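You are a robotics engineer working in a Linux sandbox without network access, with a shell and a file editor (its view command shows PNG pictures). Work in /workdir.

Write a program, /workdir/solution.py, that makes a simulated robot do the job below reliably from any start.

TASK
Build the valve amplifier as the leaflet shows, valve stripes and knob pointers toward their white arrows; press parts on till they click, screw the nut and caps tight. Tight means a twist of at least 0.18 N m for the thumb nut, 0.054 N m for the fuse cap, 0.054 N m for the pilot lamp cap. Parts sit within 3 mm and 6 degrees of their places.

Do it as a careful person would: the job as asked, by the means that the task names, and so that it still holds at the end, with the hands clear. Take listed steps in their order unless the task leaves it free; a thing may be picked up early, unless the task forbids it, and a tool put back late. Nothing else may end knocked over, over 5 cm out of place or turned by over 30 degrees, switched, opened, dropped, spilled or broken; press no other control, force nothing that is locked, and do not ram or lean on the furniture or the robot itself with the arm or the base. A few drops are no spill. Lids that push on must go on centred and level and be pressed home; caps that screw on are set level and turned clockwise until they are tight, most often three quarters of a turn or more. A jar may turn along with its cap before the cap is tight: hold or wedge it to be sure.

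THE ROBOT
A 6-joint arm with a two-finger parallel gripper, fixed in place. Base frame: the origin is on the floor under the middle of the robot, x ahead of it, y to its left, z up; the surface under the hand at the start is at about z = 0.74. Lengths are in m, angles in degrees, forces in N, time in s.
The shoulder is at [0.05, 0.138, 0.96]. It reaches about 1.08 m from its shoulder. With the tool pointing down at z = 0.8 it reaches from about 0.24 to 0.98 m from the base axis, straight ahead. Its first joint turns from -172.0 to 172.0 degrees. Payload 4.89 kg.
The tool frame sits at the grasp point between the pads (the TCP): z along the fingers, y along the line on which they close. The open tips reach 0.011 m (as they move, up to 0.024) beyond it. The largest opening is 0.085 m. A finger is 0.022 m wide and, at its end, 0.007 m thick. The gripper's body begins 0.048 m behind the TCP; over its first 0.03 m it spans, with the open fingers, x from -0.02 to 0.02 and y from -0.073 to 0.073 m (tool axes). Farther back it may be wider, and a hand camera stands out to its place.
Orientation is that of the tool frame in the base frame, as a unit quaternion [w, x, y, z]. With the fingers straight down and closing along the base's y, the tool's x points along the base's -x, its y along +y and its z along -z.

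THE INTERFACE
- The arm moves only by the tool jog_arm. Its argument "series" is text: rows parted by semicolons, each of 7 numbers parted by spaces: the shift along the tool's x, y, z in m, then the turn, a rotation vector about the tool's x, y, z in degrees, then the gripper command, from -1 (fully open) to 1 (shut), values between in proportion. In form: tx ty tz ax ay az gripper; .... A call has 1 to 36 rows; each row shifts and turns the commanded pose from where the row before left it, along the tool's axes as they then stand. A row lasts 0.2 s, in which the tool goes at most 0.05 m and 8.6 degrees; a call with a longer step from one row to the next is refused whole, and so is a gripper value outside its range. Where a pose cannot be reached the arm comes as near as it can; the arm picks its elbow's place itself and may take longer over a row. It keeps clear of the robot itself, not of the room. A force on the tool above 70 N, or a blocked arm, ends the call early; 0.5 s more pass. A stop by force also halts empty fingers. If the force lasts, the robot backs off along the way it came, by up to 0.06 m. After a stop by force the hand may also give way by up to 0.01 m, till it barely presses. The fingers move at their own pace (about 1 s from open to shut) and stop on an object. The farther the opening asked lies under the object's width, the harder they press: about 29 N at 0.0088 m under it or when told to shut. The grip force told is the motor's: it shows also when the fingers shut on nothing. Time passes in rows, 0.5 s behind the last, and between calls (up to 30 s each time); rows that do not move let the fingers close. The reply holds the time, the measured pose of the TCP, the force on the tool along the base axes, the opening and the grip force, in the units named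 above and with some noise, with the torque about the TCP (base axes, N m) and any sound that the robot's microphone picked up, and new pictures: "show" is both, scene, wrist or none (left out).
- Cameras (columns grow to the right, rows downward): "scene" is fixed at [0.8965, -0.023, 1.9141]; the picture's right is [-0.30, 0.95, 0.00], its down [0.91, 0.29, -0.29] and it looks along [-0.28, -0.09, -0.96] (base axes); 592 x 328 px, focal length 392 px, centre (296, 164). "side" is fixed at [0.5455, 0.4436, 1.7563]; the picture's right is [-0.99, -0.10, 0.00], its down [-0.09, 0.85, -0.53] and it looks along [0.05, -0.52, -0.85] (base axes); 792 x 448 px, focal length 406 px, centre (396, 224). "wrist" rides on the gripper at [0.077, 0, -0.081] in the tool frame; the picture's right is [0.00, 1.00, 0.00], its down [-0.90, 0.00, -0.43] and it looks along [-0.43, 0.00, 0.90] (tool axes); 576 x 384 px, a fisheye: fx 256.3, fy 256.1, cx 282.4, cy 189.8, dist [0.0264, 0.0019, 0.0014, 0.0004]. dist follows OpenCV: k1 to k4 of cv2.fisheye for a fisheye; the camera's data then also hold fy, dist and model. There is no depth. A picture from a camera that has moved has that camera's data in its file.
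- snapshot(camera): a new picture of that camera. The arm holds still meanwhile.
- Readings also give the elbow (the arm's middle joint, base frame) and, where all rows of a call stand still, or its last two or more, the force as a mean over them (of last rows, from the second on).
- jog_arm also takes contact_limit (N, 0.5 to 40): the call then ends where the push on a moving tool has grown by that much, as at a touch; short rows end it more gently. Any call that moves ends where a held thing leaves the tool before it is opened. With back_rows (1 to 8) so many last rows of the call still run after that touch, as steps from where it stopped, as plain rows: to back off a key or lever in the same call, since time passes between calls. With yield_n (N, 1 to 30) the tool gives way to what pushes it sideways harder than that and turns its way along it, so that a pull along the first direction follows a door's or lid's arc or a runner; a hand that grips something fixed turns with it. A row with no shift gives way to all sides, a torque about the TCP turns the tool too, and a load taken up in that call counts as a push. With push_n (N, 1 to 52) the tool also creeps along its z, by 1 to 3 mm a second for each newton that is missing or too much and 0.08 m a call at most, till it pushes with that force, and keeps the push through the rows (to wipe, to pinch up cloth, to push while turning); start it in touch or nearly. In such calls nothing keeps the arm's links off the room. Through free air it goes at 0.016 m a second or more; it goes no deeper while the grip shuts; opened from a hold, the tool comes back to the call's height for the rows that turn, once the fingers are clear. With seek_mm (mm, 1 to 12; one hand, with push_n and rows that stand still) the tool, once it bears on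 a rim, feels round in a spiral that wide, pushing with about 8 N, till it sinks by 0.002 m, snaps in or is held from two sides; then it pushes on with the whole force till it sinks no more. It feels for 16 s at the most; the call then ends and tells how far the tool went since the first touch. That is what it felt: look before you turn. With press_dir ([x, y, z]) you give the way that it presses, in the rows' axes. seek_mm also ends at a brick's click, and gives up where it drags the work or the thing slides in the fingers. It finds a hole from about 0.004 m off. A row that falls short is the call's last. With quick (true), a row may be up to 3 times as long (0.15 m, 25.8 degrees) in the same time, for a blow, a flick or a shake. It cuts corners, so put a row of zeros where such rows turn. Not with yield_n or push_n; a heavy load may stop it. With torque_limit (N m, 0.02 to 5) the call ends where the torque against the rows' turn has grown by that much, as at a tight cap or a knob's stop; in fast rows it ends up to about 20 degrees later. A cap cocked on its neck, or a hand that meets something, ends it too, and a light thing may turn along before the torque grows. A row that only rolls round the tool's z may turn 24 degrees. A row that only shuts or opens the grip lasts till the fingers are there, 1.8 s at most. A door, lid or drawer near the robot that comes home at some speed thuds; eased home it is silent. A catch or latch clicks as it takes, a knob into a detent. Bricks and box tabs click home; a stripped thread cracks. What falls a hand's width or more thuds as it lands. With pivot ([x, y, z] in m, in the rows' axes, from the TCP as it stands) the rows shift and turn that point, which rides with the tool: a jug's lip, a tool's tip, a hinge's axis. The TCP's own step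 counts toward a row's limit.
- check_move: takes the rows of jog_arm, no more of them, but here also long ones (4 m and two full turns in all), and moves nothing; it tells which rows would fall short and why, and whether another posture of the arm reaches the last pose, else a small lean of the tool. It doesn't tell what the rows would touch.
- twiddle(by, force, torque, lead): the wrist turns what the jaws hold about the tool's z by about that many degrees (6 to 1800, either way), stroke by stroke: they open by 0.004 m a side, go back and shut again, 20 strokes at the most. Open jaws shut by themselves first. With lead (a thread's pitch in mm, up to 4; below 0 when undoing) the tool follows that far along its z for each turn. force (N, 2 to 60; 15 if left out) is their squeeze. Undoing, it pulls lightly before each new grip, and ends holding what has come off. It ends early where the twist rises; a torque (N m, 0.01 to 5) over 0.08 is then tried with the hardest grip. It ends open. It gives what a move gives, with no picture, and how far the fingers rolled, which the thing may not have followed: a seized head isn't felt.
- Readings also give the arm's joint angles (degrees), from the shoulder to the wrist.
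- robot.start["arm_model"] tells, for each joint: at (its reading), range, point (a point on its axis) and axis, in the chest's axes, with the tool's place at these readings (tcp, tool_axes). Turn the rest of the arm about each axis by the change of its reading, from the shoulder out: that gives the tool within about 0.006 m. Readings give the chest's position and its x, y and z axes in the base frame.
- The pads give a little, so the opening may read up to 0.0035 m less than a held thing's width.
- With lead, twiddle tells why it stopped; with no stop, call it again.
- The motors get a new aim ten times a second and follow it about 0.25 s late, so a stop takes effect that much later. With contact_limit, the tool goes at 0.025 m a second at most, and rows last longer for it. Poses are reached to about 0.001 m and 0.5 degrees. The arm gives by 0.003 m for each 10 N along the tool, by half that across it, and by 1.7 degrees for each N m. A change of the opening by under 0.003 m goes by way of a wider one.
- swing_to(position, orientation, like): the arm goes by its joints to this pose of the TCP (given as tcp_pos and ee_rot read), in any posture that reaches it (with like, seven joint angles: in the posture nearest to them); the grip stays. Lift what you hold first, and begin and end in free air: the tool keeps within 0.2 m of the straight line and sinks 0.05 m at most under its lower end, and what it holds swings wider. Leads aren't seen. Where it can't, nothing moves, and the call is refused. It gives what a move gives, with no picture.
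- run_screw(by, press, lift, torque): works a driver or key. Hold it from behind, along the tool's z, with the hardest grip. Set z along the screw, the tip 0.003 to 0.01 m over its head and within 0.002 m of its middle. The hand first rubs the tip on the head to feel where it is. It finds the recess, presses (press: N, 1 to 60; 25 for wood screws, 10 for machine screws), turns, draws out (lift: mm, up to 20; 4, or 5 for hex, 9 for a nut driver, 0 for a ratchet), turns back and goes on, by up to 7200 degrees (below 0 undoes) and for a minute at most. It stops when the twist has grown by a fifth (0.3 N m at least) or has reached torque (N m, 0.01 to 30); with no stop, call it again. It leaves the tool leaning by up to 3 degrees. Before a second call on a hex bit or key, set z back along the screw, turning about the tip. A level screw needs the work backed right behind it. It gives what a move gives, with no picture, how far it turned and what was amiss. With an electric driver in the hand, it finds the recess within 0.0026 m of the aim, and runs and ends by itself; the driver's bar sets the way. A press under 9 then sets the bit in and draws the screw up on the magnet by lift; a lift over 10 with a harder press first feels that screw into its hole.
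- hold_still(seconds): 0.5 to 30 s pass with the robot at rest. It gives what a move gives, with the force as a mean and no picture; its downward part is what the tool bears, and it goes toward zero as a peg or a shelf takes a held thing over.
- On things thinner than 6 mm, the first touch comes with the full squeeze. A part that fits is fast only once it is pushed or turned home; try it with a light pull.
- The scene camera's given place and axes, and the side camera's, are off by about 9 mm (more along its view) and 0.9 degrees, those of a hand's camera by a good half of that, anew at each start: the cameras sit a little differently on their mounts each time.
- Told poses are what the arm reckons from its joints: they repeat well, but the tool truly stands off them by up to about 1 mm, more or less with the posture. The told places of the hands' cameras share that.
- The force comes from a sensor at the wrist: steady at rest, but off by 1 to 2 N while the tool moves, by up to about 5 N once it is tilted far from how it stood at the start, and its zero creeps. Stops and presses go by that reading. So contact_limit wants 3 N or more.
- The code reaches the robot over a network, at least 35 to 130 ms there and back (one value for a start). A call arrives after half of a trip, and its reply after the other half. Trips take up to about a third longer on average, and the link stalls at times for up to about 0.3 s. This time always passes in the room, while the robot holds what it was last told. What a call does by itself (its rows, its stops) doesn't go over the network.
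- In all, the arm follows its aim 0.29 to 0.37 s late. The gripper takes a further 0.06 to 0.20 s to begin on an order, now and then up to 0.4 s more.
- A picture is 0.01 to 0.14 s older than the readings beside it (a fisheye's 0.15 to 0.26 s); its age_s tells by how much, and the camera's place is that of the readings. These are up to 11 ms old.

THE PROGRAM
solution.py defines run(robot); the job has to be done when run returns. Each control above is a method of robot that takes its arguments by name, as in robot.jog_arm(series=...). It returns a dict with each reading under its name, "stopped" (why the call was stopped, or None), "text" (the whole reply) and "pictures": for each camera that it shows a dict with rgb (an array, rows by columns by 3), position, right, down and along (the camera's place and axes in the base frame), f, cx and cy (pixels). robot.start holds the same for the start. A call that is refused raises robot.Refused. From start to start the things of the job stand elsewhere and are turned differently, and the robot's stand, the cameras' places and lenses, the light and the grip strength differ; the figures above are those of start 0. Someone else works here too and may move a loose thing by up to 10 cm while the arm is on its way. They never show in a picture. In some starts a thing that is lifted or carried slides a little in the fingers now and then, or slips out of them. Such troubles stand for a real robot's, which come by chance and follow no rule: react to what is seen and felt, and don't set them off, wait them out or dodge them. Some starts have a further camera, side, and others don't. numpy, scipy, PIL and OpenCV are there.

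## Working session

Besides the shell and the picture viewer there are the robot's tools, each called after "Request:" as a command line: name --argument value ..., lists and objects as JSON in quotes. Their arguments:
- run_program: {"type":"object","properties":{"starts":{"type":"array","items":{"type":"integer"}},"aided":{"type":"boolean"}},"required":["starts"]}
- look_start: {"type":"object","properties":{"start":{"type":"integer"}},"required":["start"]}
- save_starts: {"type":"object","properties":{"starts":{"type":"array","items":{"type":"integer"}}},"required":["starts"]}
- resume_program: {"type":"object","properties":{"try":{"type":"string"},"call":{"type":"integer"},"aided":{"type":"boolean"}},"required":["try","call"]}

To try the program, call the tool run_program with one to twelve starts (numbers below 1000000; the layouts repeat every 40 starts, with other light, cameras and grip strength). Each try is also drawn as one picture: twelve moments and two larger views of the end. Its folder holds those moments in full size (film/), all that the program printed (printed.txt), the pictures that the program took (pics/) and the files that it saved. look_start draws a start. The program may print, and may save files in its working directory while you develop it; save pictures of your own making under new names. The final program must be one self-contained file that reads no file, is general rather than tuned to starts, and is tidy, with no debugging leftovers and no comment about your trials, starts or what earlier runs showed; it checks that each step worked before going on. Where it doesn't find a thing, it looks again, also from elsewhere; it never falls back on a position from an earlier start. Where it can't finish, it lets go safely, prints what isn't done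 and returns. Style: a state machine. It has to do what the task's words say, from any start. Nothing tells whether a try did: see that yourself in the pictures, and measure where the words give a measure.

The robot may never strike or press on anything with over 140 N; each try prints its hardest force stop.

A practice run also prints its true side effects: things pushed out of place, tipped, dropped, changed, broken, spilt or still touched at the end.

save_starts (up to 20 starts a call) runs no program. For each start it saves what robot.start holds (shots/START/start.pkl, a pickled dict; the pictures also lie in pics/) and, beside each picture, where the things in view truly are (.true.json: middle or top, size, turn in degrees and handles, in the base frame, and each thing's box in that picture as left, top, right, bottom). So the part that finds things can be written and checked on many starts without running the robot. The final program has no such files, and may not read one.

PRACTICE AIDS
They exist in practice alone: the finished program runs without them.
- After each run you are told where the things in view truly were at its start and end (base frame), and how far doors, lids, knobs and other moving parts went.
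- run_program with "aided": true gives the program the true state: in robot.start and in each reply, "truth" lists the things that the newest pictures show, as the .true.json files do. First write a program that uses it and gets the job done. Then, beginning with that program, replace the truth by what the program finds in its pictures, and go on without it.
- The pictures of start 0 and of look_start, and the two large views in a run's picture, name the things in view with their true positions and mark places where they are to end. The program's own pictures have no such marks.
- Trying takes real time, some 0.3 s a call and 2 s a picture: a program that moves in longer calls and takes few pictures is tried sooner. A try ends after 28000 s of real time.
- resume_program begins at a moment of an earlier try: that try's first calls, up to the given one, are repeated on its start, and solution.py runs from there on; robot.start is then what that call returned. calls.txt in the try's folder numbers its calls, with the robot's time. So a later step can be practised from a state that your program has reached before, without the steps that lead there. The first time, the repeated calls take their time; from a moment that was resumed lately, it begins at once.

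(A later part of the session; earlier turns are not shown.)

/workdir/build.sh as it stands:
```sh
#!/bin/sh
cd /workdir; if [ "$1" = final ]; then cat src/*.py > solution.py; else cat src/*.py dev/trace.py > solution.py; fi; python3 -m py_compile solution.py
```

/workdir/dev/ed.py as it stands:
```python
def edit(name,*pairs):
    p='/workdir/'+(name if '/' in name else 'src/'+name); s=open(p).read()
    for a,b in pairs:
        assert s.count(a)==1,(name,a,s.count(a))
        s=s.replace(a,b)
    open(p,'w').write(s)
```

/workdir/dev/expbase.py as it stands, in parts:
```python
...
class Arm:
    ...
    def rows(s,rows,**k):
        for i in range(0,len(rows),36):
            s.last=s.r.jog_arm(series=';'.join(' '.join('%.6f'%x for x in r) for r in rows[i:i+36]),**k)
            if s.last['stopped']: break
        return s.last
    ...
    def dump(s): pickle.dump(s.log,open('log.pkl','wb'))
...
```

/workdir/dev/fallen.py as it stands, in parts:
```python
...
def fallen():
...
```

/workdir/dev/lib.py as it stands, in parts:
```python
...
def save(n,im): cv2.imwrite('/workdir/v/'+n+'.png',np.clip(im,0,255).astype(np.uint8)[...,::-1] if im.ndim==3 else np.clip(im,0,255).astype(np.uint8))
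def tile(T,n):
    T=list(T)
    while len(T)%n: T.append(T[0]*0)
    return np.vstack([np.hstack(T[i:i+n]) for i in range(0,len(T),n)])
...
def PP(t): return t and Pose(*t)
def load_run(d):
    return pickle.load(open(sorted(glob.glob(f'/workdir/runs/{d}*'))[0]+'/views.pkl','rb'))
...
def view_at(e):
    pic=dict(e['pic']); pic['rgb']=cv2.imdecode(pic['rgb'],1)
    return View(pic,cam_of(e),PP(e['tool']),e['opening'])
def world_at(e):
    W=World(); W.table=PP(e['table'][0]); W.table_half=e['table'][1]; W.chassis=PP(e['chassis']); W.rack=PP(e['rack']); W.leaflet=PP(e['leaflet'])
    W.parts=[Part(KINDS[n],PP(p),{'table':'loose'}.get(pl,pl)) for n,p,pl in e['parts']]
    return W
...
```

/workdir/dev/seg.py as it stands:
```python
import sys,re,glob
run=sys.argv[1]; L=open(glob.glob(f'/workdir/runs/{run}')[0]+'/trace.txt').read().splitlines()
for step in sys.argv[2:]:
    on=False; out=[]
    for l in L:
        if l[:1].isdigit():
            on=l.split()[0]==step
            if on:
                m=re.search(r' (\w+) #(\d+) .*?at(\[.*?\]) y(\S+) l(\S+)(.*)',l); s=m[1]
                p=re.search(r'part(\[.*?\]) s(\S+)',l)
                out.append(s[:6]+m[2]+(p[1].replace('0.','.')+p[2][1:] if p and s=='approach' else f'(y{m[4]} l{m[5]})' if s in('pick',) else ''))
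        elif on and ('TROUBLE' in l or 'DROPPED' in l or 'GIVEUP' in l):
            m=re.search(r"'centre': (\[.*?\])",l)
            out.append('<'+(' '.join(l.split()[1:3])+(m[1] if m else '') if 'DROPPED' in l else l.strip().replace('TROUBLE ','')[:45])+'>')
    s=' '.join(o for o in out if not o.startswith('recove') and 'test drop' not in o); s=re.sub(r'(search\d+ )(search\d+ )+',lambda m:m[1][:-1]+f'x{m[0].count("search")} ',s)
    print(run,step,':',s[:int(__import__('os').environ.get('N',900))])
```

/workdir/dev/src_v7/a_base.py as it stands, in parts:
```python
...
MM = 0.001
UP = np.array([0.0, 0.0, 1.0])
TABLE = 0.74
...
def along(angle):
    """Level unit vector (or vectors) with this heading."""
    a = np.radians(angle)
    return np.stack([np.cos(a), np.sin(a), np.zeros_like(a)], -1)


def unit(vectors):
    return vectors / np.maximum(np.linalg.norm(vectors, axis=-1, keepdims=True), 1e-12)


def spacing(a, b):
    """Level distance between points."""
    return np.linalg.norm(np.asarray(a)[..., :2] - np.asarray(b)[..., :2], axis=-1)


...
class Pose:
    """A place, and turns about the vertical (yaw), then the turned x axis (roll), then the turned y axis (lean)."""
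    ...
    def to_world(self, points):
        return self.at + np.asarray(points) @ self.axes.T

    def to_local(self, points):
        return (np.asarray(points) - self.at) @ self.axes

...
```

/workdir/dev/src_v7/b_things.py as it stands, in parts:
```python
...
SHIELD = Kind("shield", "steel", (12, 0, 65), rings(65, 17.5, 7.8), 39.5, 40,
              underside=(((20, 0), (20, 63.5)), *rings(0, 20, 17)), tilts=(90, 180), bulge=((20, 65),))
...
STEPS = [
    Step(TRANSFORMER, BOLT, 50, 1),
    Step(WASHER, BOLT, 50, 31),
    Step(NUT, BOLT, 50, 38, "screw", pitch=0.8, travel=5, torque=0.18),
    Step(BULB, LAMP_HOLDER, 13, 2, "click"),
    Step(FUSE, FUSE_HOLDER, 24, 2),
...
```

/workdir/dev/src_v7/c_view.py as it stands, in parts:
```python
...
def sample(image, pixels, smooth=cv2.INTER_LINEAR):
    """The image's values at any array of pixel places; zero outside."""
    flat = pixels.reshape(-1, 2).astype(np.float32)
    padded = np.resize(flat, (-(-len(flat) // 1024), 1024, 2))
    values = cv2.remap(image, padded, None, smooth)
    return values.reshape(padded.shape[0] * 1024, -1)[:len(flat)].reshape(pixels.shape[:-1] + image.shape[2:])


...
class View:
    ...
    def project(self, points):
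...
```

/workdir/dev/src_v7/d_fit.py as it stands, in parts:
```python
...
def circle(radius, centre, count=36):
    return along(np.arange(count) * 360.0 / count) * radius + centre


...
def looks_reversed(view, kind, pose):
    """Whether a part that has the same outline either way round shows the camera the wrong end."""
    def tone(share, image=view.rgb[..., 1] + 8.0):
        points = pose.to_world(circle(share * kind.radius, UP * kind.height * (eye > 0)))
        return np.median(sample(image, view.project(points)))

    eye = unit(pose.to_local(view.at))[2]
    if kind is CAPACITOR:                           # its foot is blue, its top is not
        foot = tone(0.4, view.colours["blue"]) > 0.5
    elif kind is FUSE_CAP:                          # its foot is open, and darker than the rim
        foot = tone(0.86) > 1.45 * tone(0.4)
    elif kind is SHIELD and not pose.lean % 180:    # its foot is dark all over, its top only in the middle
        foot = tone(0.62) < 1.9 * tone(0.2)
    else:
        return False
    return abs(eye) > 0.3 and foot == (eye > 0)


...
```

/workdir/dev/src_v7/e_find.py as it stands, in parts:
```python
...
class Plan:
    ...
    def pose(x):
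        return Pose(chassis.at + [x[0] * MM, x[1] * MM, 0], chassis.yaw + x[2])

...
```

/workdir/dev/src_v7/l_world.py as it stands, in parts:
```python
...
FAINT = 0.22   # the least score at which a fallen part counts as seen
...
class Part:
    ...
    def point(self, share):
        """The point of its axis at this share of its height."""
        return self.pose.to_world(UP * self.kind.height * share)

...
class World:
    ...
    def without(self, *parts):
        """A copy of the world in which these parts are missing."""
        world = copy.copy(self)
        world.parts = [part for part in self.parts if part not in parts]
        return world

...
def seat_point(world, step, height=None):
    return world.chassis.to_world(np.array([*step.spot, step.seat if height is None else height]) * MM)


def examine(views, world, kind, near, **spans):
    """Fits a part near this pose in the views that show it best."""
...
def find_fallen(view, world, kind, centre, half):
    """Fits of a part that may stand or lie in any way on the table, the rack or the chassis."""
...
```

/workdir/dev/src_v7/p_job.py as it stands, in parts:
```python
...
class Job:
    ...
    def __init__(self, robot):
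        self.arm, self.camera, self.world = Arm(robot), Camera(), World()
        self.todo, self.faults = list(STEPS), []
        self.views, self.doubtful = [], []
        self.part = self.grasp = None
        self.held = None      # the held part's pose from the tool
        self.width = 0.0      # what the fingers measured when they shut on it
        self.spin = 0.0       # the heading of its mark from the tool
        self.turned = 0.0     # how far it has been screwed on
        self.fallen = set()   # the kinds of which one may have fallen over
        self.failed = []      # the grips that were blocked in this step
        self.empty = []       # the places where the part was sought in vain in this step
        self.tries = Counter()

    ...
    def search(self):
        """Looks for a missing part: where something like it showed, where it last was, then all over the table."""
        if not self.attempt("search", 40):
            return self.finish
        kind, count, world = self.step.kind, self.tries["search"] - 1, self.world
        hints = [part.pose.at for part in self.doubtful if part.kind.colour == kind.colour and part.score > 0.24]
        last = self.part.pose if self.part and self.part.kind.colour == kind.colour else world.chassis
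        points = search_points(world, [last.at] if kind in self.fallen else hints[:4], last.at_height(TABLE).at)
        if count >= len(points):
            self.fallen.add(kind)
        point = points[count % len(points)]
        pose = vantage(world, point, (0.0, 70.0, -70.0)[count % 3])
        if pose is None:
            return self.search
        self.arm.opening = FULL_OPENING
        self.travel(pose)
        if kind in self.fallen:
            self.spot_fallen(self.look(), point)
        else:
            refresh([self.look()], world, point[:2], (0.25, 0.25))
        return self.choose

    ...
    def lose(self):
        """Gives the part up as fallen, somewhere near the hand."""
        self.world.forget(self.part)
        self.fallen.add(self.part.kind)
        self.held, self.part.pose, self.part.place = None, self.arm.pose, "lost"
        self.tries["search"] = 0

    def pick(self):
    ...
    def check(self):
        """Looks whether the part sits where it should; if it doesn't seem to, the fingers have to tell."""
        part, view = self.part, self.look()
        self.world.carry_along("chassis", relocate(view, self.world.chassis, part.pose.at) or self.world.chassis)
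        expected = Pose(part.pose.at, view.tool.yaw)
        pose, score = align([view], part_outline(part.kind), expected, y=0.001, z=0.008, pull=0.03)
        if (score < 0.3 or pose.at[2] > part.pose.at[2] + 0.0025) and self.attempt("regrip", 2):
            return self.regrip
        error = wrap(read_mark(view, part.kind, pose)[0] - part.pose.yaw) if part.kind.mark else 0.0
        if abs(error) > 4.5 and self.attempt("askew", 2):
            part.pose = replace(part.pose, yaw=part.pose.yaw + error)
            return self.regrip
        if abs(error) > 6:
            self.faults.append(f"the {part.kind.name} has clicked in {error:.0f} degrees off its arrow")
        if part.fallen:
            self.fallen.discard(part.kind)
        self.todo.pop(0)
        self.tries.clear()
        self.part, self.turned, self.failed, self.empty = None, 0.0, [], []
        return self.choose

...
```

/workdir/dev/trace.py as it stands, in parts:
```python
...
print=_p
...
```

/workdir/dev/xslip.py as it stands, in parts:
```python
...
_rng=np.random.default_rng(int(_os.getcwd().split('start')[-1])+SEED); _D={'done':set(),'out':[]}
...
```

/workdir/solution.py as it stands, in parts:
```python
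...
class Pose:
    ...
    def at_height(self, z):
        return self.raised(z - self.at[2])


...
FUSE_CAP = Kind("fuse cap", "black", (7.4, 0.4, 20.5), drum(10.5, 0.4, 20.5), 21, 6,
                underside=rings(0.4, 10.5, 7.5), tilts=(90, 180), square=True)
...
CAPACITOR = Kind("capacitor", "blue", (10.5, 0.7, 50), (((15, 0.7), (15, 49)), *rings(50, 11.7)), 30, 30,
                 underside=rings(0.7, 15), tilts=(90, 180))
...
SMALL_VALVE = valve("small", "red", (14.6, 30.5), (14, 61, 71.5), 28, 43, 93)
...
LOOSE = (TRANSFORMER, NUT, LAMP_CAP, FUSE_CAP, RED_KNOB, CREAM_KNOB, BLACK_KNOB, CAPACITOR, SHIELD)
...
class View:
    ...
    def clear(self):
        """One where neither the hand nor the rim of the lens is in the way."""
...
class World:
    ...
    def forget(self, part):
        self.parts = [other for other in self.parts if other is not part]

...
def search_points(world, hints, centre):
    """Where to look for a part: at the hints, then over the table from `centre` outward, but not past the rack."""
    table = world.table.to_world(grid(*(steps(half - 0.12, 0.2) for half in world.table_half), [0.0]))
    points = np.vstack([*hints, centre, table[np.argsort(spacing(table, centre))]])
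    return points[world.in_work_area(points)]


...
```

```bash
cd /workdir && cat dev/vs.py dev/vc.py dev/t18.py; cat dev/lib.py | head -60
```

```text
exec(open('/workdir/dev/lib.py').read())
T=[]
for spec in sys.argv[1:]:
    run,ns=spec.split(':'); R=load_run(run)
    for n in ns.split(','):
        e=min(R,key=lambda e:abs(e['n']-int(n))); v=view_at(e); im=v.rgb.copy()
        for name,p,pl in e['parts']:
            if pl!='hand': cv2.circle(im,tuple(v.project(PP(p).to_world(UP*KINDS[name].height/2)).astype(int)),2,(0,255,0),-1)
        im=im[10:300,90:470].copy(); cv2.putText(im,f"{run[-2:]} {e['n']} {e['state']} {e['part'] and e['part'][0]}",(2,14),0,0.5,(255,255,0),1); T.append(im)
save('a',tile(T,min(len(T),4)))
exec(open('/workdir/dev/lib.py').read())
T=[]
for spec in sys.argv[1:]:
    run,ns=spec.split(':'); R=load_run(run)
    for n in ns.split(','):
        e=min(R,key=lambda e:abs(e['n']-int(n))); v=view_at(e); k=KINDS[e['part'][0]]; p=PP(e['part'][1])
        if e['held']: h=PP(e['held']); p=Pose(v.tool.to_world(h.at),*v.tool.angles+h.angles)
        im=overlay(v,k,p,half=50,z=1.8); im=(255*(im/255.)**0.7).astype(np.uint8)
        cv2.putText(im,f"{run[-2:]} {e['n']} y{wrap(p.yaw):.0f} l{p.lean:.0f} T{v.tool.lean:.0f}",(2,12),0,0.42,(255,255,0),1); T.append(im)
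save('a',tile(T,min(len(T),8)))
exec(open('/workdir/dev/lib.py').read())
T=[]
for spec in sys.argv[1:]:
    run,ns=spec.split(':'); R=load_run(run)
    for n in ns.split(','):
        e=min(R,key=lambda e:abs(e['n']-int(n))); v=view_at(e); W=world_at(e); W.clutter=lambda p:np.zeros(p.shape[:-1])
        k=KINDS[e['part'][0]]; p=PP(e['part'][1])
        part=min(W.parts,key=lambda q:spacing(q.pose.at,p.at)); part.fallen=True
        f=find_near(v,W,part)
        print(run,e['n'],k.name,f and (round(f.score,2),f.pose.lean,round(f.pose.yaw),f.point(.5).round(3)), f and bool(plan_grasp(W.without(part),f,next(s for s in STEPS if s.kind is k),v.tool,())))
        im=overlay(v,k,f.pose if f else p,half=50,z=1.8); T.append((255*(im/255.)**0.7).astype(np.uint8))
save('a',tile(T,min(len(T),8)))
import glob,pickle,sys,time
for _f in sorted(glob.glob('/workdir/src/*.py')): exec(compile(open(_f).read(),_f,'exec'))
def datasets(pat='runs/01[45]_*'):
    for d in sorted(glob.glob(pat)):
        try: T,L=pickle.load(open(d+'/log.pkl','rb'))
        except FileNotFoundError: continue
        T=list(T)
        for l in L:
            for t in l[5] or []:
                if not any(spacing(t['centre'],u['centre'])<0.005 for u in T): T.append(t)
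        yield d,T,L
def save(n,im): cv2.imwrite('/workdir/v/'+n+'.png',np.clip(im,0,255).astype(np.uint8)[...,::-1] if im.ndim==3 else np.clip(im,0,255).astype(np.uint8))
def tile(T,n):
    T=list(T)
    while len(T)%n: T.append(T[0]*0)
    return np.vstack([np.hstack(T[i:i+n]) for i in range(0,len(T),n)])
def views_of(L,cam=None):
    cam=cam or Camera()
    V=[View(l[1],cam,Pose(l[2],l[3],l[4]),FULL_OPENING) for l in L]
    cam.mat=mat_tint(V[3])
    return V,cam
def world_of(d,L):
    m,mat,ta,ty,half,ca,cy,ra,ry,la,ly=pickle.load(open('/workdir/dev/fixed.pkl','rb'))[d]
    V,cam=views_of(L,Camera(m,mat,4)); W=World(); W.table=Pose(ta,ty); W.table_half=half; W.chassis=Pose(ca,cy); W.rack=Pose(ra,ry); W.leaflet=Pose(la,ly)
    return V,W
KINDS={k.name:k for k in [s.kind for s in STEPS]}
def PP(t): return t and Pose(*t)
def load_run(d):
    return pickle.load(open(sorted(glob.glob(f'/workdir/runs/{d}*'))[0]+'/views.pkl','rb'))
def cam_of(e): return Camera(e['mount'].copy(),e['cast'] if 'cast' in e else np.zeros(2) if e['mat'] is None else (e['mat']-MAT_TINT)*0.96,3)
def view_at(e):
    pic=dict(e['pic']); pic['rgb']=cv2.imdecode(pic['rgb'],1)
    return View(pic,cam_of(e),PP(e['tool']),e['opening'])
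def world_at(e):
    W=World(); W.table=PP(e['table'][0]); W.table_half=e['table'][1]; W.chassis=PP(e['chassis']); W.rack=PP(e['rack']); W.leaflet=PP(e['leaflet'])
    W.parts=[Part(KINDS[n],PP(p),{'table':'loose'}.get(pl,pl)) for n,p,pl in e['parts']]
    return W
def overlay(v,kind,pose,half=45,z=2.5,col=(0,255,0),im=None,c=None):
    c=v.project(pose.to_world(UP*kind.height/2)).astype(int) if c is None else c
    if im is None: im=cv2.resize(cv2.getRectSubPix(v.rgb,(2*half,2*half),(c[0]-0.5,c[1]-0.5)),None,fx=z,fy=z,interpolation=cv2.INTER_CUBIC)
    pts,_=part_outline(kind,bool(pose.lean))(v,pose)
    for p in ((v.project(pose.to_world(pts))-c+half+0.5)*z-0.5)[::2]: cv2.circle(im,tuple(np.round(p).astype(int)),0,col,-1)
    return im
```

```bash
cd /workdir && python3 dev/vc.py 041_start91:360,417,419,431,433,435,437,438,445,457,472,474,476,478,479,487; cp v/a.png v/b.png; python3 dev/vs.py 041_start91:368,370,400,402,404,406,414,416
```

```text
(no output)
```

View /workdir/v/b.png

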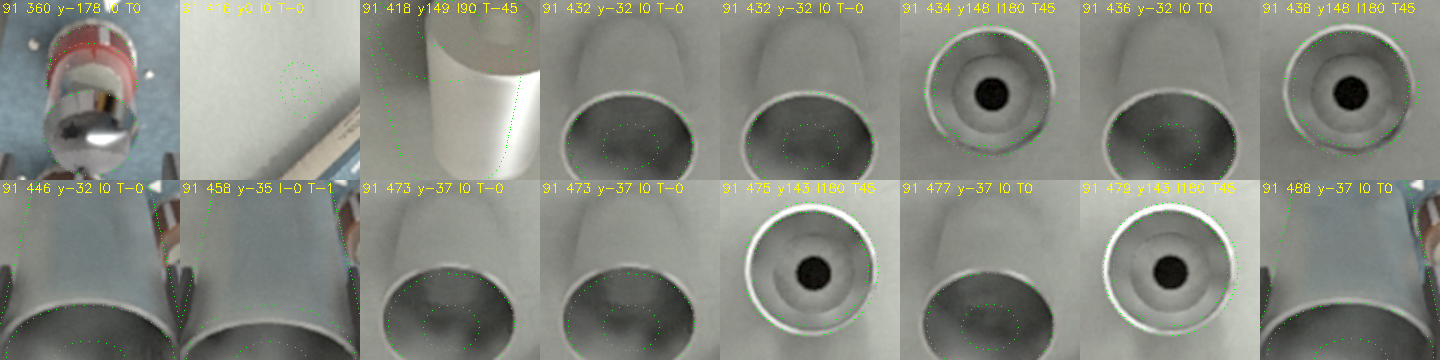

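View /workdir/v/a.png

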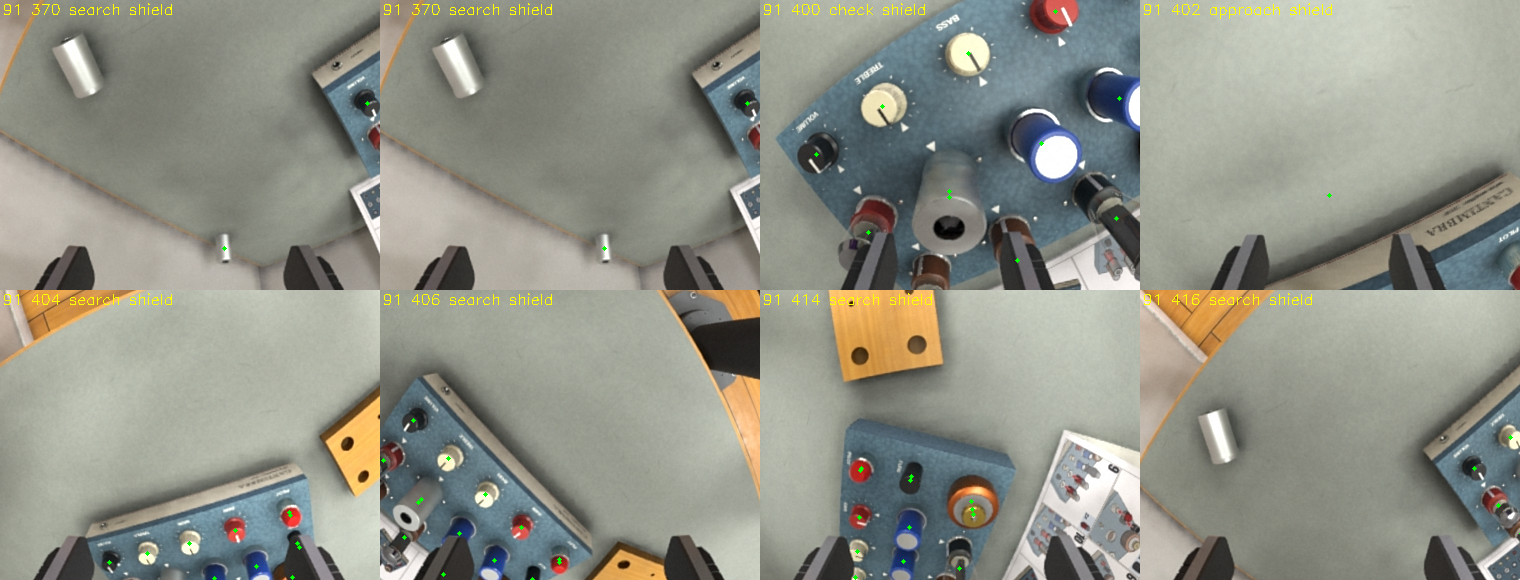

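```bash
cd /workdir && cat dev/shield_rev.py; cat dev/mkslip.py; cat dev/xslip.py | head -80; ls runs | sed 's/_start.*//' | sort | uniq -c | tr '\n' ' '
```

```text
exec(open('/workdir/dev/lib.py').read())
import os
out=[];T=[]
for d in sorted(glob.glob('runs/03[0-5]_*')):
    if not os.path.exists(d+'/views.pkl'): continue
    R=pickle.load(open(d+'/views.pkl','rb'))
    for e in R:
        if e['state']=='approach' and e['part'] and e['part'][0]=='shield':
            v=view_at(e); W=world_at(e); W.clutter=lambda p:np.zeros(p.shape[:-1])
            p=PP(e['part'][1])
            f=examine([v],W,SHIELD,p,x=0.008,y=0.008,yaw=15 if p.lean%180 else 0)
            pose=f.pose; eye=unit(pose.to_local(v.at))[2]
            def tone(share):
                pts=pose.to_world(circle(share*SHIELD.radius,UP*SHIELD.height*(eye>0)))
                return np.median(sample(v.rgb[...,1],v.project(pts)))+8
            if f.score>0.25: out.append((tone(0.62)/tone(0.2),d[5:],e['n'],pose.lean,eye,f.score,tone(0.62),tone(0.2),tone(0.94)))
out.sort()
for o in [o for o in out if abs(o[4])>0.3][:52]: print('%.2f %s %d l%.0f eye%.2f s%.2f %.0f %.0f %.0f'%o)
print(len(out),np.percentile([o[0] for o in out],[30,50,90]))
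import sys,os
os.system('/workdir/build.sh')
s=open('/workdir/solution.py').read()
x=open('/workdir/dev/xslip.py').read().replace("if _rng.random()<PROB:","if j.part.kind in LOOSE:").replace("self.tries['search']>=8","self.tries['search']>=12").replace("self.tries.clear(); self.part=None","self.tries.clear(); self.part=None; self.failed=[]; self.empty=[]")
s+=f'SEED={sys.argv[1]}; PROB=1.0\nSTEPS[:]=[s for s in STEPS if s.kind not in (BULB,FUSE,RECTIFIER,POWER_VALVE)]\n'+x
open('/workdir/solution.py','w').write(s)

import os as _os
_rng=np.random.default_rng(int(_os.getcwd().split('start')[-1])+SEED); _D={'done':set(),'out':[]}
_follow=Arm.follow
def follow(self,poses,**k):
    j=_ST['job']; key=len(j.todo)
    if j.held and _ST['s']=='aim' and key not in _D['done'] and _sys._getframe(1).f_code.co_name=='travel':
        _D['done'].add(key)
        if _rng.random()<PROB:
            cut=int(min(len(poses),_rng.integers(1,len(poses)+3))); keep=self.opening
            _follow(self,poses[:cut]); self.opening=j.width+0.008
            rest=(poses[cut:]+[poses[-1]]*4)[:4]; _follow(self,[self.pose]+rest); self.opening=keep; self.send([[0]*6]*4,show='wrist')
            kname=j.part.kind.name.split()[-1]
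            tr=[t for t in self.reply.get('truth',[]) if kname in t['name'].split()[-1] and not any(p is not j.part and spacing(p.point(.5),t['centre'])<0.012 for p in j.world.parts)]
            tr=min(tr,key=lambda t:spacing(t['centre'],self.pose.at)) if tr else None
            _D['cur']=f"{20-key}{j.part.kind.name[:4]}:"+(f"{tr['tilt']}z{(tr['centre'][2]-TABLE)*1e3:.0f}" if tr else '?'); _p('   DROPPED',_D['cur'],tr)
            raise Trouble('test drop')
    return _follow(self,poses,**k)
Arm.follow=follow
def screw(self): return self.release
Job.screw=screw
def check(self):
    if self.step.fastening=='screw': self.tries['regrip']=9
    n=len(self.todo); s=_check(self)
    if len(self.todo)<n and _D.get('cur'): _D['out'].append(_D.pop('cur')+' ok')
    return s
_check=Job.check; Job.check=check
def search(self):
    if self.tries['search']>=8: return self.finish
    return _search(self)
_search=Job.search; Job.search=search
def finish(self):
    if self.todo:
        _D['out'].append(_D.pop('cur',f'{20-len(self.todo)}nodrop')+' FAIL'); _p('   GIVEUP')
        if self.held:
            try: self.set_down()
            except Trouble: self.let_go()
        self.arm.move(lifted(self.arm.pose,1.0),step=0.02)
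        k=self.todo.pop(0).kind; self.tries.clear(); self.part=None
        if k is TRANSFORMER: del self.todo[:2]
        if k is WASHER: del self.todo[:1]
        return self.choose
    _print(', '.join(_D['out'])); return _finish(self)
_finish=Job.finish; Job.finish=finish
      1 003       1 004       1 005       1 006       1 007       1 008       1 009       1 010       1 011       1 012       1 013       2 014       8 015       1 016       6 017       8 018       1 019       1 020       8 021       4 022       8 023       8 024       8 025       3 026       8 027       8 028       8 029       8 030       8 031       8 032       4 033       6 034       6 035       7 036       7 037       6 038       3 039       8 040       8 041 
```

```bash
cd /workdir && cat > dev/shield_rev2.py <<'E'
exec(open('/workdir/dev/lib.py').read())
import os
out=[]
for d in sorted(glob.glob('runs/03[0-9]_*')+glob.glob('runs/04*_*')):
    if not os.path.exists(d+'/views.pkl'): continue
    R=pickle.load(open(d+'/views.pkl','rb')); slipped=False
    for e in R:
        if e['part'] and e['part'][0]=='shield' and e['state']=='search' and e['part'][2]=='lost': slipped=True
        if e['state']=='approach' and e['part'] and e['part'][0]=='shield' and slipped:
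            v=view_at(e); W=world_at(e); W.clutter=lambda p:np.zeros(p.shape[:-1])
            p=PP(e['part'][1]); part=min(W.parts,key=lambda q:spacing(q.pose.at,p.at)); part.fallen=True
            same = examine([v], W, SHIELD, p, x=0.008, y=0.008, yaw=15 if p.lean % 180 else 0)
            fits = find_fallen(v, W.without(part), SHIELD, part.point(0.5), 0.07)
            best = max(fits, key=lambda fit: fit.score, default=same)
            best = best if best.score > 1.08 * same.score else same
            if best.score>FAINT: out.append((d[5:],{k:x for k,x in e.items() if k!='truth'},(best.pose.at,best.pose.yaw,best.pose.lean,best.pose.roll),best.score))
pickle.dump(out,open('dev/shields.pkl','wb')); print(len(out))
E
time python3 dev/shield_rev2.py
```

```text
Still running in the background as job /tmp/bash_jobs.1000/574bcfa2b453 (pid 21009).
```

```bash
cd /workdir && cat /tmp/bash_jobs.1000/574bcfa2b453/std*; cat > dev/shield_rev3.py <<'E'
exec(open('/workdir/dev/lib.py').read())
out=pickle.load(open('dev/shields.pkl','rb')); rows=[]
for i,(d,e,p,s) in enumerate(out):
    v=view_at(e); pose=PP(p); eye=unit(pose.to_local(v.at))[2]
    if abs(eye)<0.2 or s<0.3: continue
    z=SHIELD.height*(eye>0); img=v.rgb[...,1]+8.0
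    def tone(r): return np.median(sample(img,v.project(pose.to_world(circle(r*MM,UP*z)))))
    im=cv2.resize(cv2.getRectSubPix(v.rgb,(90,90),tuple(v.project(pose.to_world(UP*z)))),None,fx=1.05,fy=1.05); im=(255*(im/255.)**0.7).astype(np.uint8)
    f=tone(10.5)/tone(5.8)
    cv2.putText(im,f"{i} {f:.1f} {tone(12.4)/tone(4):.1f}",(1,10),0,0.36,(255,255,0),1); cv2.putText(im,f"l{pose.lean:.0f} e{eye:.2f}",(1,90),0,0.36,(0,255,0),1)
    rows.append((pose.lean%180!=0,f,im))
for name,k in (('a',False),('b',True)):
    T=[r[2] for r in sorted(rows,key=lambda r:r[:2]) if r[0]==k]; print(len(T)); save(name,tile(T[:96],16))
E
python3 dev/shield_rev3.py
```

```text
real	13m36.263s
user	23m11.233s
sys	0m4.094s
229
154
60
```

View /workdir/v/a.png

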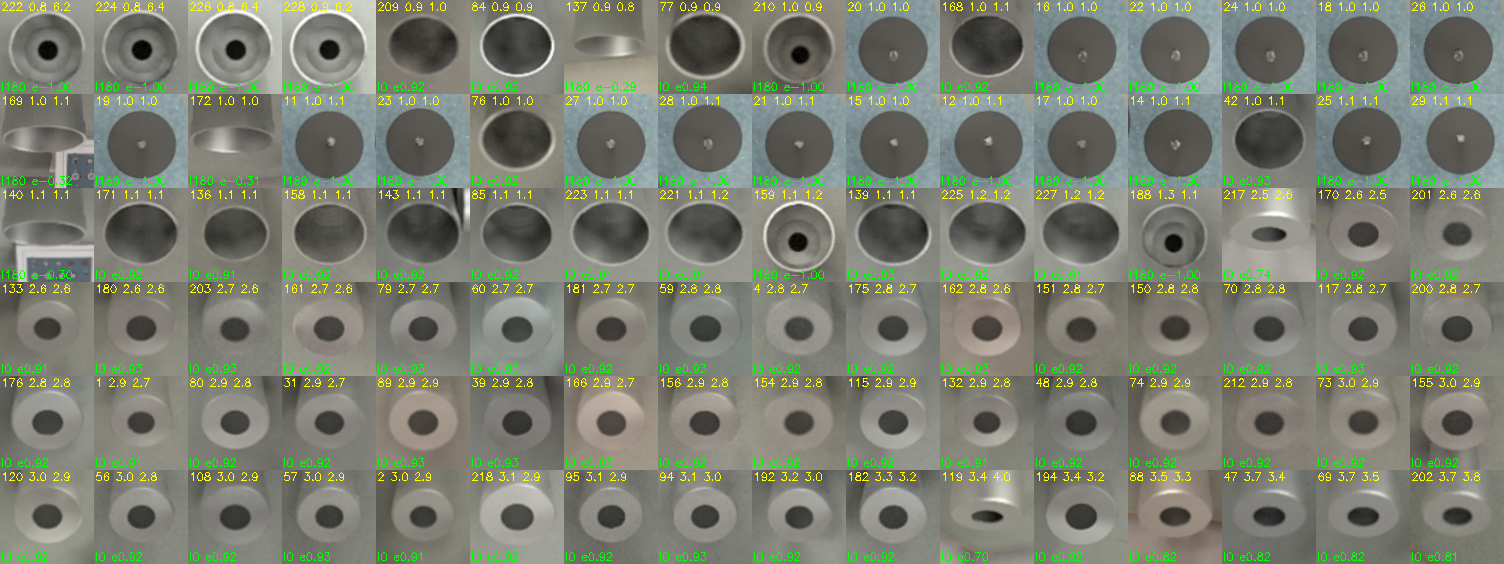

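View /workdir/v/b.png

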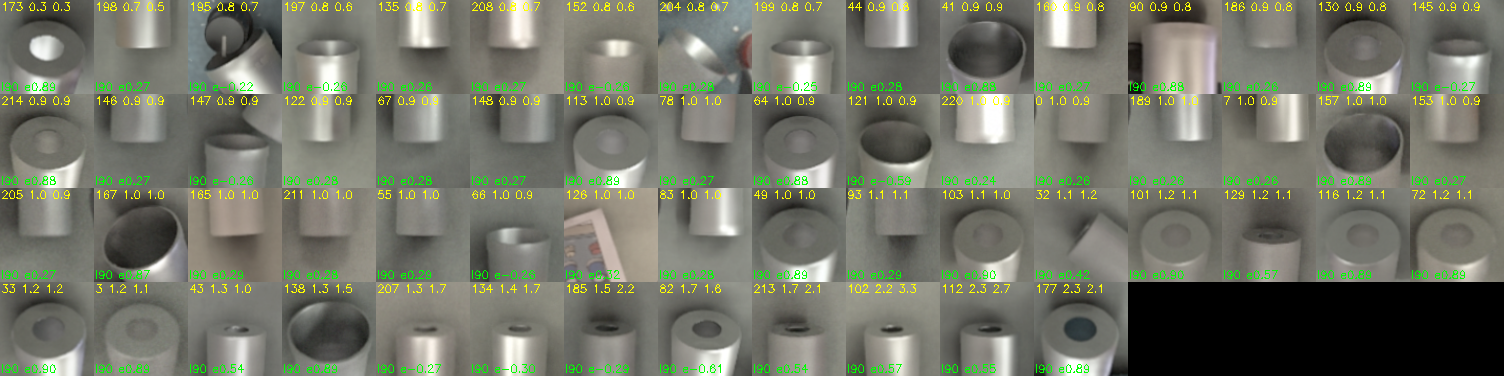

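```bash
cd /workdir && N=2000 python3 dev/seg.py 041_start87 7 9 10 12 19; N=2000 python3 dev/seg.py 041_start89 16 18; awk '/^[0-9]/{on=($1==7)} on' runs/041_start87/trace.txt | grep -v relocate | cut -c1-150 | sed -n '8,32p'; echo; awk '/^[0-9]/{on=($1==16)} on' runs/041_start89/trace.txt | grep -v relocate | cut -c1-150 | sed -n '7,44p'
```

```text
041_start87 7 : approa154[.471 -.269 .740].59 approa156[.475 -.277 .740].59 pick158(y-103 l0) aim163 insert165 press172 releas173 check175 regrip176 withdr181 aim182 insert184 press189 releas190 check192
041_start87 9 : approa210[.628 -.454 .740].60 approa212[.628 -.454 .740].57 pick214(y72 l-0) aim220 <the part has slipped out of the fingers> search222 approa224[.616 -.396 .740].66 approa226[.616 -.396 .740].76 pick228(y59 l-0) aim234 insert236 press242 releas243 check245
041_start87 10 : approa246[.477 -.447 .740].51 search248x3 approa254[.479 -.446 .740].51 pick256(y-143 l0) aim260 insert262 press268 releas269 check271
041_start87 12 : approa288[.592 -.516 .740].44 pick290(y37 l-0) aim296 <the part has slipped out of the fingers> search298 approa300[.583 -.507 .755].42 pick302(y-54 l-0) set_do307 approa314[.664 -.415 .755].51 pick316(y-54 l-45) set_do322 approa329[.645 -.390 .740].75 pick331(y-10 l-0) aim336 insert338 press342 releas343 check345
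041_start87 19 : approa460[.541 -.441 .740].76 pick462(y56 l-0) aim467 <the part has slipped out of the fingers> search469x5 approa479[.520 -.437 .760].38 pick481(y-79 l0) set_do487 approa492[.418 -.397 .760].34 pick494(y-33 l45) set_do498 approa505[.445 -.415 .740].44 approa507[.446 -.416 .805].61 pick509(y-33 l45) set_do515 approa520[.418 -.397 .760].58 pick522(y-34 l45) set_do528 approa535[.445 -.415 .740].45 pick537(y-31 l-0) aim541 insert543 press547 releas548 check550
041_start89 16 : approa342[.569 -.044 .747].00 pick344(y-8 l-0) aim348 insert350 <the small valve does not show well in the fin> withdr355 withdr356 set_do357 approa363[.415 -.065 .740].00 pick365(y-89 l0) aim371 insert373 press377 releas378 check380
041_start89 18 : approa399[.409 -.649 .740].53 pick401(y-64 l0) aim407 <the part has slipped out of the fingers> search409x2 approa413[.416 -.607 .760].40 pick415(y73 l0) set_do421 approa428[.439 -.550 .760].40 pick430(y27 l-45) set_do436 approa443[.390 -.565 .740].39 pick445(y24 l-0) aim451 insert453 press458 releas459 check461
      settle n2 e[0.3 0.2 0.5] 0.0 0.1
      down 72.3 went[-0.7 0.1 -71.9]
7 red knob aim #163 t641 r683 at[0.476 -0.276 0.801] y-103 l0 w22.0 h-26.0 held[0.3 0.0 -30.7]
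      measure_held d[0.7 -0.2 -0.0] yaw0.0 lean0.0,0.0 s0.53
      mark -44.3 c0.63
      measure_held d[0.8 -0.2 -0.1] yaw0.0 lean0.0,0.0 s0.53
      mark -44.3 c0.65
      measure_held d[0.9 0.0 -0.8] yaw0.0 lean1.3,0.0 s0.52
      mark -43.2 c0.63
7 red knob insert #165 t647 r687 at[0.600 0.037 0.855] y-47 l-0 w22.0 h28.0 held[1.0 -0.2 -30.7]
      settle n3 e[-0.6 0.2 -0.5] 0.1 -0.2
      down 10.5 went[0.4 0.1 -9.9]
      measure_held d[0.1 0.0 -0.0] yaw0.0 lean0.0,0.0 s0.57
      mark -45.4 c0.52
      #172 jog F[0.7 0.1 -1.3] w22.0 h4.0 row 6: touch heard=snap
      down 10.6 went[0.3 -0.1 -6.6]
7 red knob press #172 t658 r698 at[0.601 0.036 0.831] y-43 l0 w22.0 h4.0 held[1.1 -0.2 -30.7]
7 red knob release #173 t660 r700 at[0.601 0.036 0.831] y-43 l0 w22.0 h4.0 held[1.1 -0.2 -30.7]
7 red knob check #175 t663 r702 at[0.600 0.036 0.867] y-43 l0 w31.2
      check d[-0.0 -0.1 0.6] yaw0.0 lean0.0,0.0 s0.60
      mark -40.5 c0.53
7 red knob regrip #176 t664 r704 at[0.600 0.036 0.867] y-43 l0 w31.2
      settle n3 e[0.8 -0.1 0.3] -0.0 0.1
      down 26.1 went[-0.2 0.3 -26.7]
7 red knob withdraw #181 t671 r708 at[0.602 0.035 0.830] y-43 l0 w22.0 h4.0 held[-0.3 0.0 -29.7]

      down 40.2 went[0.3 -0.3 -40.6]
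16 small valve aim #348 t1069 r1027 at[0.569 -0.044 0.844] y7 l0 w27.5 h-18.5 held[-0.3 0.0 -66.3]
      measure_held d[1.1 0.1 0.0] yaw0.0 lean0.0,0.0 s0.33
      mark -168.6 c0.74
      measure_held d[1.9 -0.0 -3.2] yaw0.0 lean0.0,0.0 s0.39
      mark -168.9 c0.74
      measure_held d[3.0 0.0 1.7] yaw0.0 lean-6.0,0.0 s0.53
      mark -169.0 c1.07
16 small valve insert #350 t1075 r1032 at[0.479 -0.240 0.888] y-88 l0 w27.5 h27.3 held[2.7 0.0 -64.6]
      settle n3 e[0.6 -0.4 0.8] -0.1 -0.2
      #354 jog F[-0.2 3.7 -0.1] w27.5 h-4.1 row 9: touch heard=snap
      down 14.4 went[-0.5 2.4 -13.9]
      measure_held d[-2.1 0.0 0.0] yaw0.0 lean0.0,0.0 s0.48
      mark -168.9 c0.01
   TROUBLE the small valve does not show well in the fingers
16 small valve recover #355 t1083 r1039 at[0.479 -0.242 0.856] y-89 l6 w27.5 h-4.1 held[2.7 0.0 -64.6]
16 small valve withdraw #355 t1083 r1039 at[0.479 -0.242 0.856] y-89 l6 w27.5 h-4.1 held[2.7 0.0 -64.6]
      #356 jog F[-0.1 1.7 3.0] w27.5 h-3.1 row 4: touch heard=pop
16 small valve withdraw #356 t1085 r1040 at[0.480 -0.243 0.857] y-89 l6 w27.5 h-3.1 held[2.7 0.0 -64.6]
16 small valve set_down #357 t1087 r1043 at[0.480 -0.244 0.872] y-89 l6 w27.5 h11.3 held[2.7 0.0 -64.6]
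      settle n2 e[0.1 0.2 -0.6] -0.2 -0.0
      #361 jog F[0.7 0.3 1.0] w27.5 h-49.7 row 13: touch 
      down 60.0 went[-0.3 0.1 -33.1]
16 small valve approach #363 t1102 r1050 at[0.414 -0.069 0.861] y-89 l6 w36.8 part[0.415 -0.065 0.740] s1.00
      mark -167.8 c1.01
16 small valve pick #365 t1105 r1055 at[0.415 -0.065 0.847] y-89 l0 w43.5 part[0.415 -0.066 0.740] s0.68
      settle n3 e[0.1 -0.4 -0.2] 0.0 0.2
      down 40.5 went[0.6 0.4 -39.7]
16 small valve aim #371 t1117 r1059 at[0.415 -0.066 0.837] y-89 l0 w27.5 h-26.1 held[0.2 0.0 -67.4]
      measure_held d[0.6 0.1 -0.0] yaw0.0 lean0.0,0.0 s0.51
      mark -167.1 c1.33
      measure_held d[0.2 -0.0 0.8] yaw0.0 lean0.0,0.0 s0.52
      mark -167.5 c1.32
      measure_held d[0.5 -0.0 2.2] yaw0.0 lean-1.8,0.0 s0.55
      mark -167.6 c1.31
16 small valve insert #373 t1122 r1063 at[0.480 -0.240 0.890] y-90 l-0 w27.5 h27.1 held[0.9 0.1 -67.4]
      settle n1 e[0.1 0.2 -0.2] 0.1 0.0
      down 13.4 went[0.2 -0.2 -13.0]
```

```bash
cd /workdir && python3 dev/vs.py 041_start87:248,250,254,256,471,473,475,479; cp v/a.png v/b.png; awk '/^[0-9]/{on=($1==10)} on' runs/041_start87/trace.txt | cut -c1-150 | head -12; cat > dev/t20.py <<'E'
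exec(open('/workdir/dev/lib.py').read())
for spec in sys.argv[1:]:
    run,ns=spec.split(':'); R=load_run(run)
    for n in ns.split(','):
        e=min(R,key=lambda e:abs(e['n']-int(n))); v=view_at(e); W=world_at(e); W.clutter=lambda p:np.zeros(p.shape[:-1])
        k=STEPS[e['step']].kind; t=v.tool; pt=(t.at+along(t.yaw)*0.04)*[1,1,0]+UP*TABLE
        fits=sorted(find_fallen(v,W,k,pt,0.22),key=lambda f:-f.score)[:3]
        step=STEPS[e['step']]; half=(step.entry-step.seat)/2
        f0=examine([v],W,k,Pose(seat_point(W,step,step.seat+half),W.chassis.yaw+step.facing),x=0.002,y=0.002,z=(half+1)*MM)
        print(run,e['n'],pt.round(3),'fitting %.2f'%f0.score,[(round(f.score,2),f.pose.lean,f.point(.5).round(3).tolist()) for f in fits])
E
python3 dev/t20.py 041_start87:471,473,475,477,479 041_start91:370,416
```

```text
10 black knob approach #246 t810 r815 at[0.481 0.033 0.866] y47 l-0 w31.2 part[0.477 -0.447 0.740] s0.51
      mark 61.9 c0.30
10 black knob search #248 t816 r819 at[0.477 -0.447 0.843] y42 l0 w40.0
10 black knob search #250 t822 r823 at[0.375 -0.126 0.990] y-18 l0 w85.3
10 black knob search #252 t826 r827 at[0.665 -0.164 0.991] y59 l0 w85.3
10 black knob approach #254 t834 r832 at[0.492 -0.410 0.991] y-113 l-0 w85.3 part[0.479 -0.446 0.740] s0.51
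      mark -114.3 c0.50
      mark -114.3 c0.50
10 black knob pick #256 t839 r836 at[0.478 -0.446 0.842] y-143 l0 w40.5 part[0.476 -0.447 0.740] s0.52
      settle n1 e[0.0 0.2 -0.9] -0.2 -0.2
      down 70.9 went[0.1 -0.1 -70.1]
10 black knob aim #260 t849 r843 at[0.476 -0.447 0.801] y-128 l-0 w21.6 h-25.8 held[0.1 0.0 -31.0]
041_start87 471 [ 0.466 -0.188  0.74 ] fitting 0.09 [(0.13, np.float64(90.0), [0.69, -0.057, 0.816]), (0.12, np.float64(90.0), [0.692, -0.058, 0.816]), (0.11, np.float64(90.0), [0.692, -0.059, 0.816])]
041_start87 473 [ 0.466 -0.187  0.74 ] fitting 0.00 [(0.04, np.float64(180.0), [0.386, -0.014, 0.772]), (0.04, np.float64(0.0), [0.631, -0.154, 0.772]), (0.04, np.float64(90.0), [0.685, 0.019, 0.816])]
041_start87 475 [ 0.449 -0.185  0.74 ] fitting 0.29 [(0.02, np.float64(180.0), [0.472, -0.15, 0.772]), (0.02, np.float64(90.0), [0.471, -0.148, 0.76]), (0.02, np.float64(90.0), [0.638, -0.142, 0.76])]
041_start87 477 [ 0.647 -0.186  0.74 ] fitting 0.00 [(0.12, np.float64(90.0), [0.796, -0.129, 0.76]), (0.12, np.float64(90.0), [0.775, -0.274, 0.76]), (0.12, np.float64(90.0), [0.796, -0.129, 0.76])]
041_start87 479 [ 0.449 -0.385  0.74 ] fitting 0.00 [(0.38, np.float64(90.0), [0.526, -0.469, 0.76]), (0.37, np.float64(90.0), [0.526, -0.469, 0.76]), (0.36, np.float64(90.0), [0.525, -0.469, 0.76])]
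041_start91 370 [ 0.488 -0.462  0.74 ] fitting 0.41 [(0.31, np.float64(90.0), [0.382, -0.531, 0.76]), (0.31, np.float64(90.0), [0.382, -0.531, 0.76]), (0.31, np.float64(90.0), [0.378, -0.543, 0.76])]
041_start91 416 [ 0.497 -0.437  0.74 ] fitting 0.24 [(0.44, np.float64(90.0), [0.377, -0.542, 0.76]), (0.43, np.float64(90.0), [0.377, -0.542, 0.76]), (0.43, np.float64(90.0), [0.383, -0.531, 0.76])]
```

View /workdir/v/b.png

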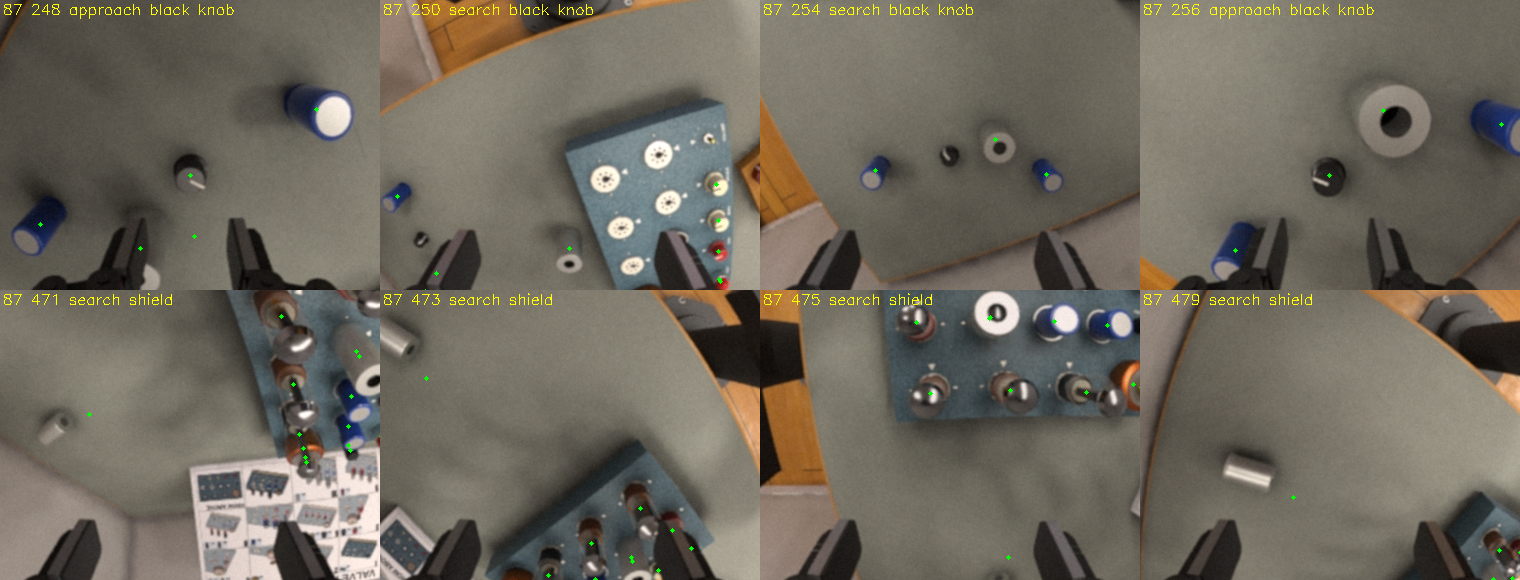

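```bash
cd /workdir && python3 - <<'E'
exec(open('/workdir/dev/ed.py').read())
edit('d_fit.py',('''    elif kind is SHIELD and not pose.lean % 180:    # its foot is dark all over, its top only in the middle
        foot = tone(0.62) < 1.9 * tone(0.2)
''','''    elif kind is SHIELD and not pose.lean % 180 and abs(eye) > 0.6:   # only its top has a dark hole this wide
        foot = tone(0.52) < 1.8 * tone(0.29)
'''),('''    if kind is CAPACITOR:                           # its foot is blue, its top is not
''','''    if kind is CAPACITOR:   # its foot is blue, its top is not
'''),('''    elif kind is FUSE_CAP:                          # its foot is open, and darker than the rim
''','''    elif kind is FUSE_CAP:   # its foot is open, and darker than the rim
'''))
edit('p_job.py',('''        self.fallen = set()   # the kinds of which one may have fallen over
''','''        self.fallen = {}      # the kinds of which one may have fallen over, each with the places to look first
'''),('''        """Looks for a missing part: where something like it showed, where it last was, then all over the table."""
''','''        """Looks for a missing part: where it fell or something like it showed, then all over the table."""
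'''),('''        points = search_points(world, [last.at] if kind in self.fallen else hints[:4], last.at_height(TABLE).at)
        if count >= len(points):
            self.fallen.add(kind)
''','''        points = search_points(world, self.fallen.get(kind, hints[:4]), last.at_height(TABLE).at)
        if count >= len(points):
            self.fallen.setdefault(kind, hints[:4])
'''),('''        """Gives the part up as fallen, somewhere near the hand."""
        self.world.forget(self.part)
        self.fallen.add(self.part.kind)
        self.held, self.part.pose, self.part.place = None, self.arm.pose, "lost"
        self.tries["search"] = 0
''','''        """Gives the part up as fallen, somewhere between where it stood and where the hand is now."""
        part = self.part
        self.world.forget(part)
        self.fallen[part.kind] = [part.pose.at, self.arm.pose.at]
        self.held, part.pose, part.place = None, Pose(np.mean(self.fallen[part.kind], axis=0)), "lost"
        self.tries["search"] = 0
'''),('''            self.fallen.discard(part.kind)
''','''            self.fallen.pop(part.kind, None)
'''))
E
grep -n 'fallen' src/p_job.py; grep -n '"lost"' src/*.py
cat > dev/mkshield.py <<'E'
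import sys,os
os.system('/workdir/build.sh')
s=open('/workdir/solution.py').read()
x=open('/workdir/dev/xslip.py').read().replace("if _rng.random()<PROB:","if j.part.kind in LOOSE:").replace("self.tries['search']>=8","self.tries['search']>=14").replace("self.tries.clear(); self.part=None","self.tries.clear(); self.part=None; self.failed=[]; self.empty=[]")
x=x.replace("key=len(j.todo)\n","key=len(j.todo); tag=(key,min(1,j.tries['dropped']))\n").replace("and key not in _D['done']","and tag not in _D['done']").replace("_D['done'].add(key)","_D['done'].add(tag); j.tries['dropped']+=1; j.tries['approach']=0; j.tries['recover']=0")
x=x.replace("_rng.integers(1,len(poses)+3)","_rng.integers(1,max(2,len(poses)*2//3))")
s+=f'SEED={sys.argv[1]}; PROB=1.0\nSTEPS[:]=[s for s in STEPS if s.kind in (SMALL_VALVE,SHIELD)]\n'+x
open('/workdir/solution.py','w').write(s)
E
python3 dev/mkshield.py 1 && python3 -m py_compile solution.py
```

```text
28:        self.fallen = {}      # the kinds of which one may have fallen over, each with the places to look first
166:        points = search_points(world, self.fallen.get(kind, hints[:4]), last.at_height(TABLE).at)
168:            self.fallen.setdefault(kind, hints[:4])
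175:        if kind in self.fallen:
176:            self.spot_fallen(self.look(), point)
181:    def spot_fallen(self, view, point):
232:        unsteady = part.fallen or part.kind not in LOOSE
247:            self.empty += [part.point(0.5)] * part.fallen
255:                part.fallen = True
321:        """Gives the part up as fallen, somewhere between where it stood and where the hand is now."""
324:        self.fallen[part.kind] = [part.pose.at, self.arm.pose.at]
325:        self.held, part.pose, part.place = None, Pose(np.mean(self.fallen[part.kind], axis=0)), "lost"
518:        if part.fallen:
519:            self.fallen.pop(part.kind, None)
src/p_job.py:153:        if not parts or self.part and self.part.place == "lost" and self.tries["search"] < 6:
src/p_job.py:325:        self.held, part.pose, part.place = None, Pose(np.mean(self.fallen[part.kind], axis=0)), "lost"
```

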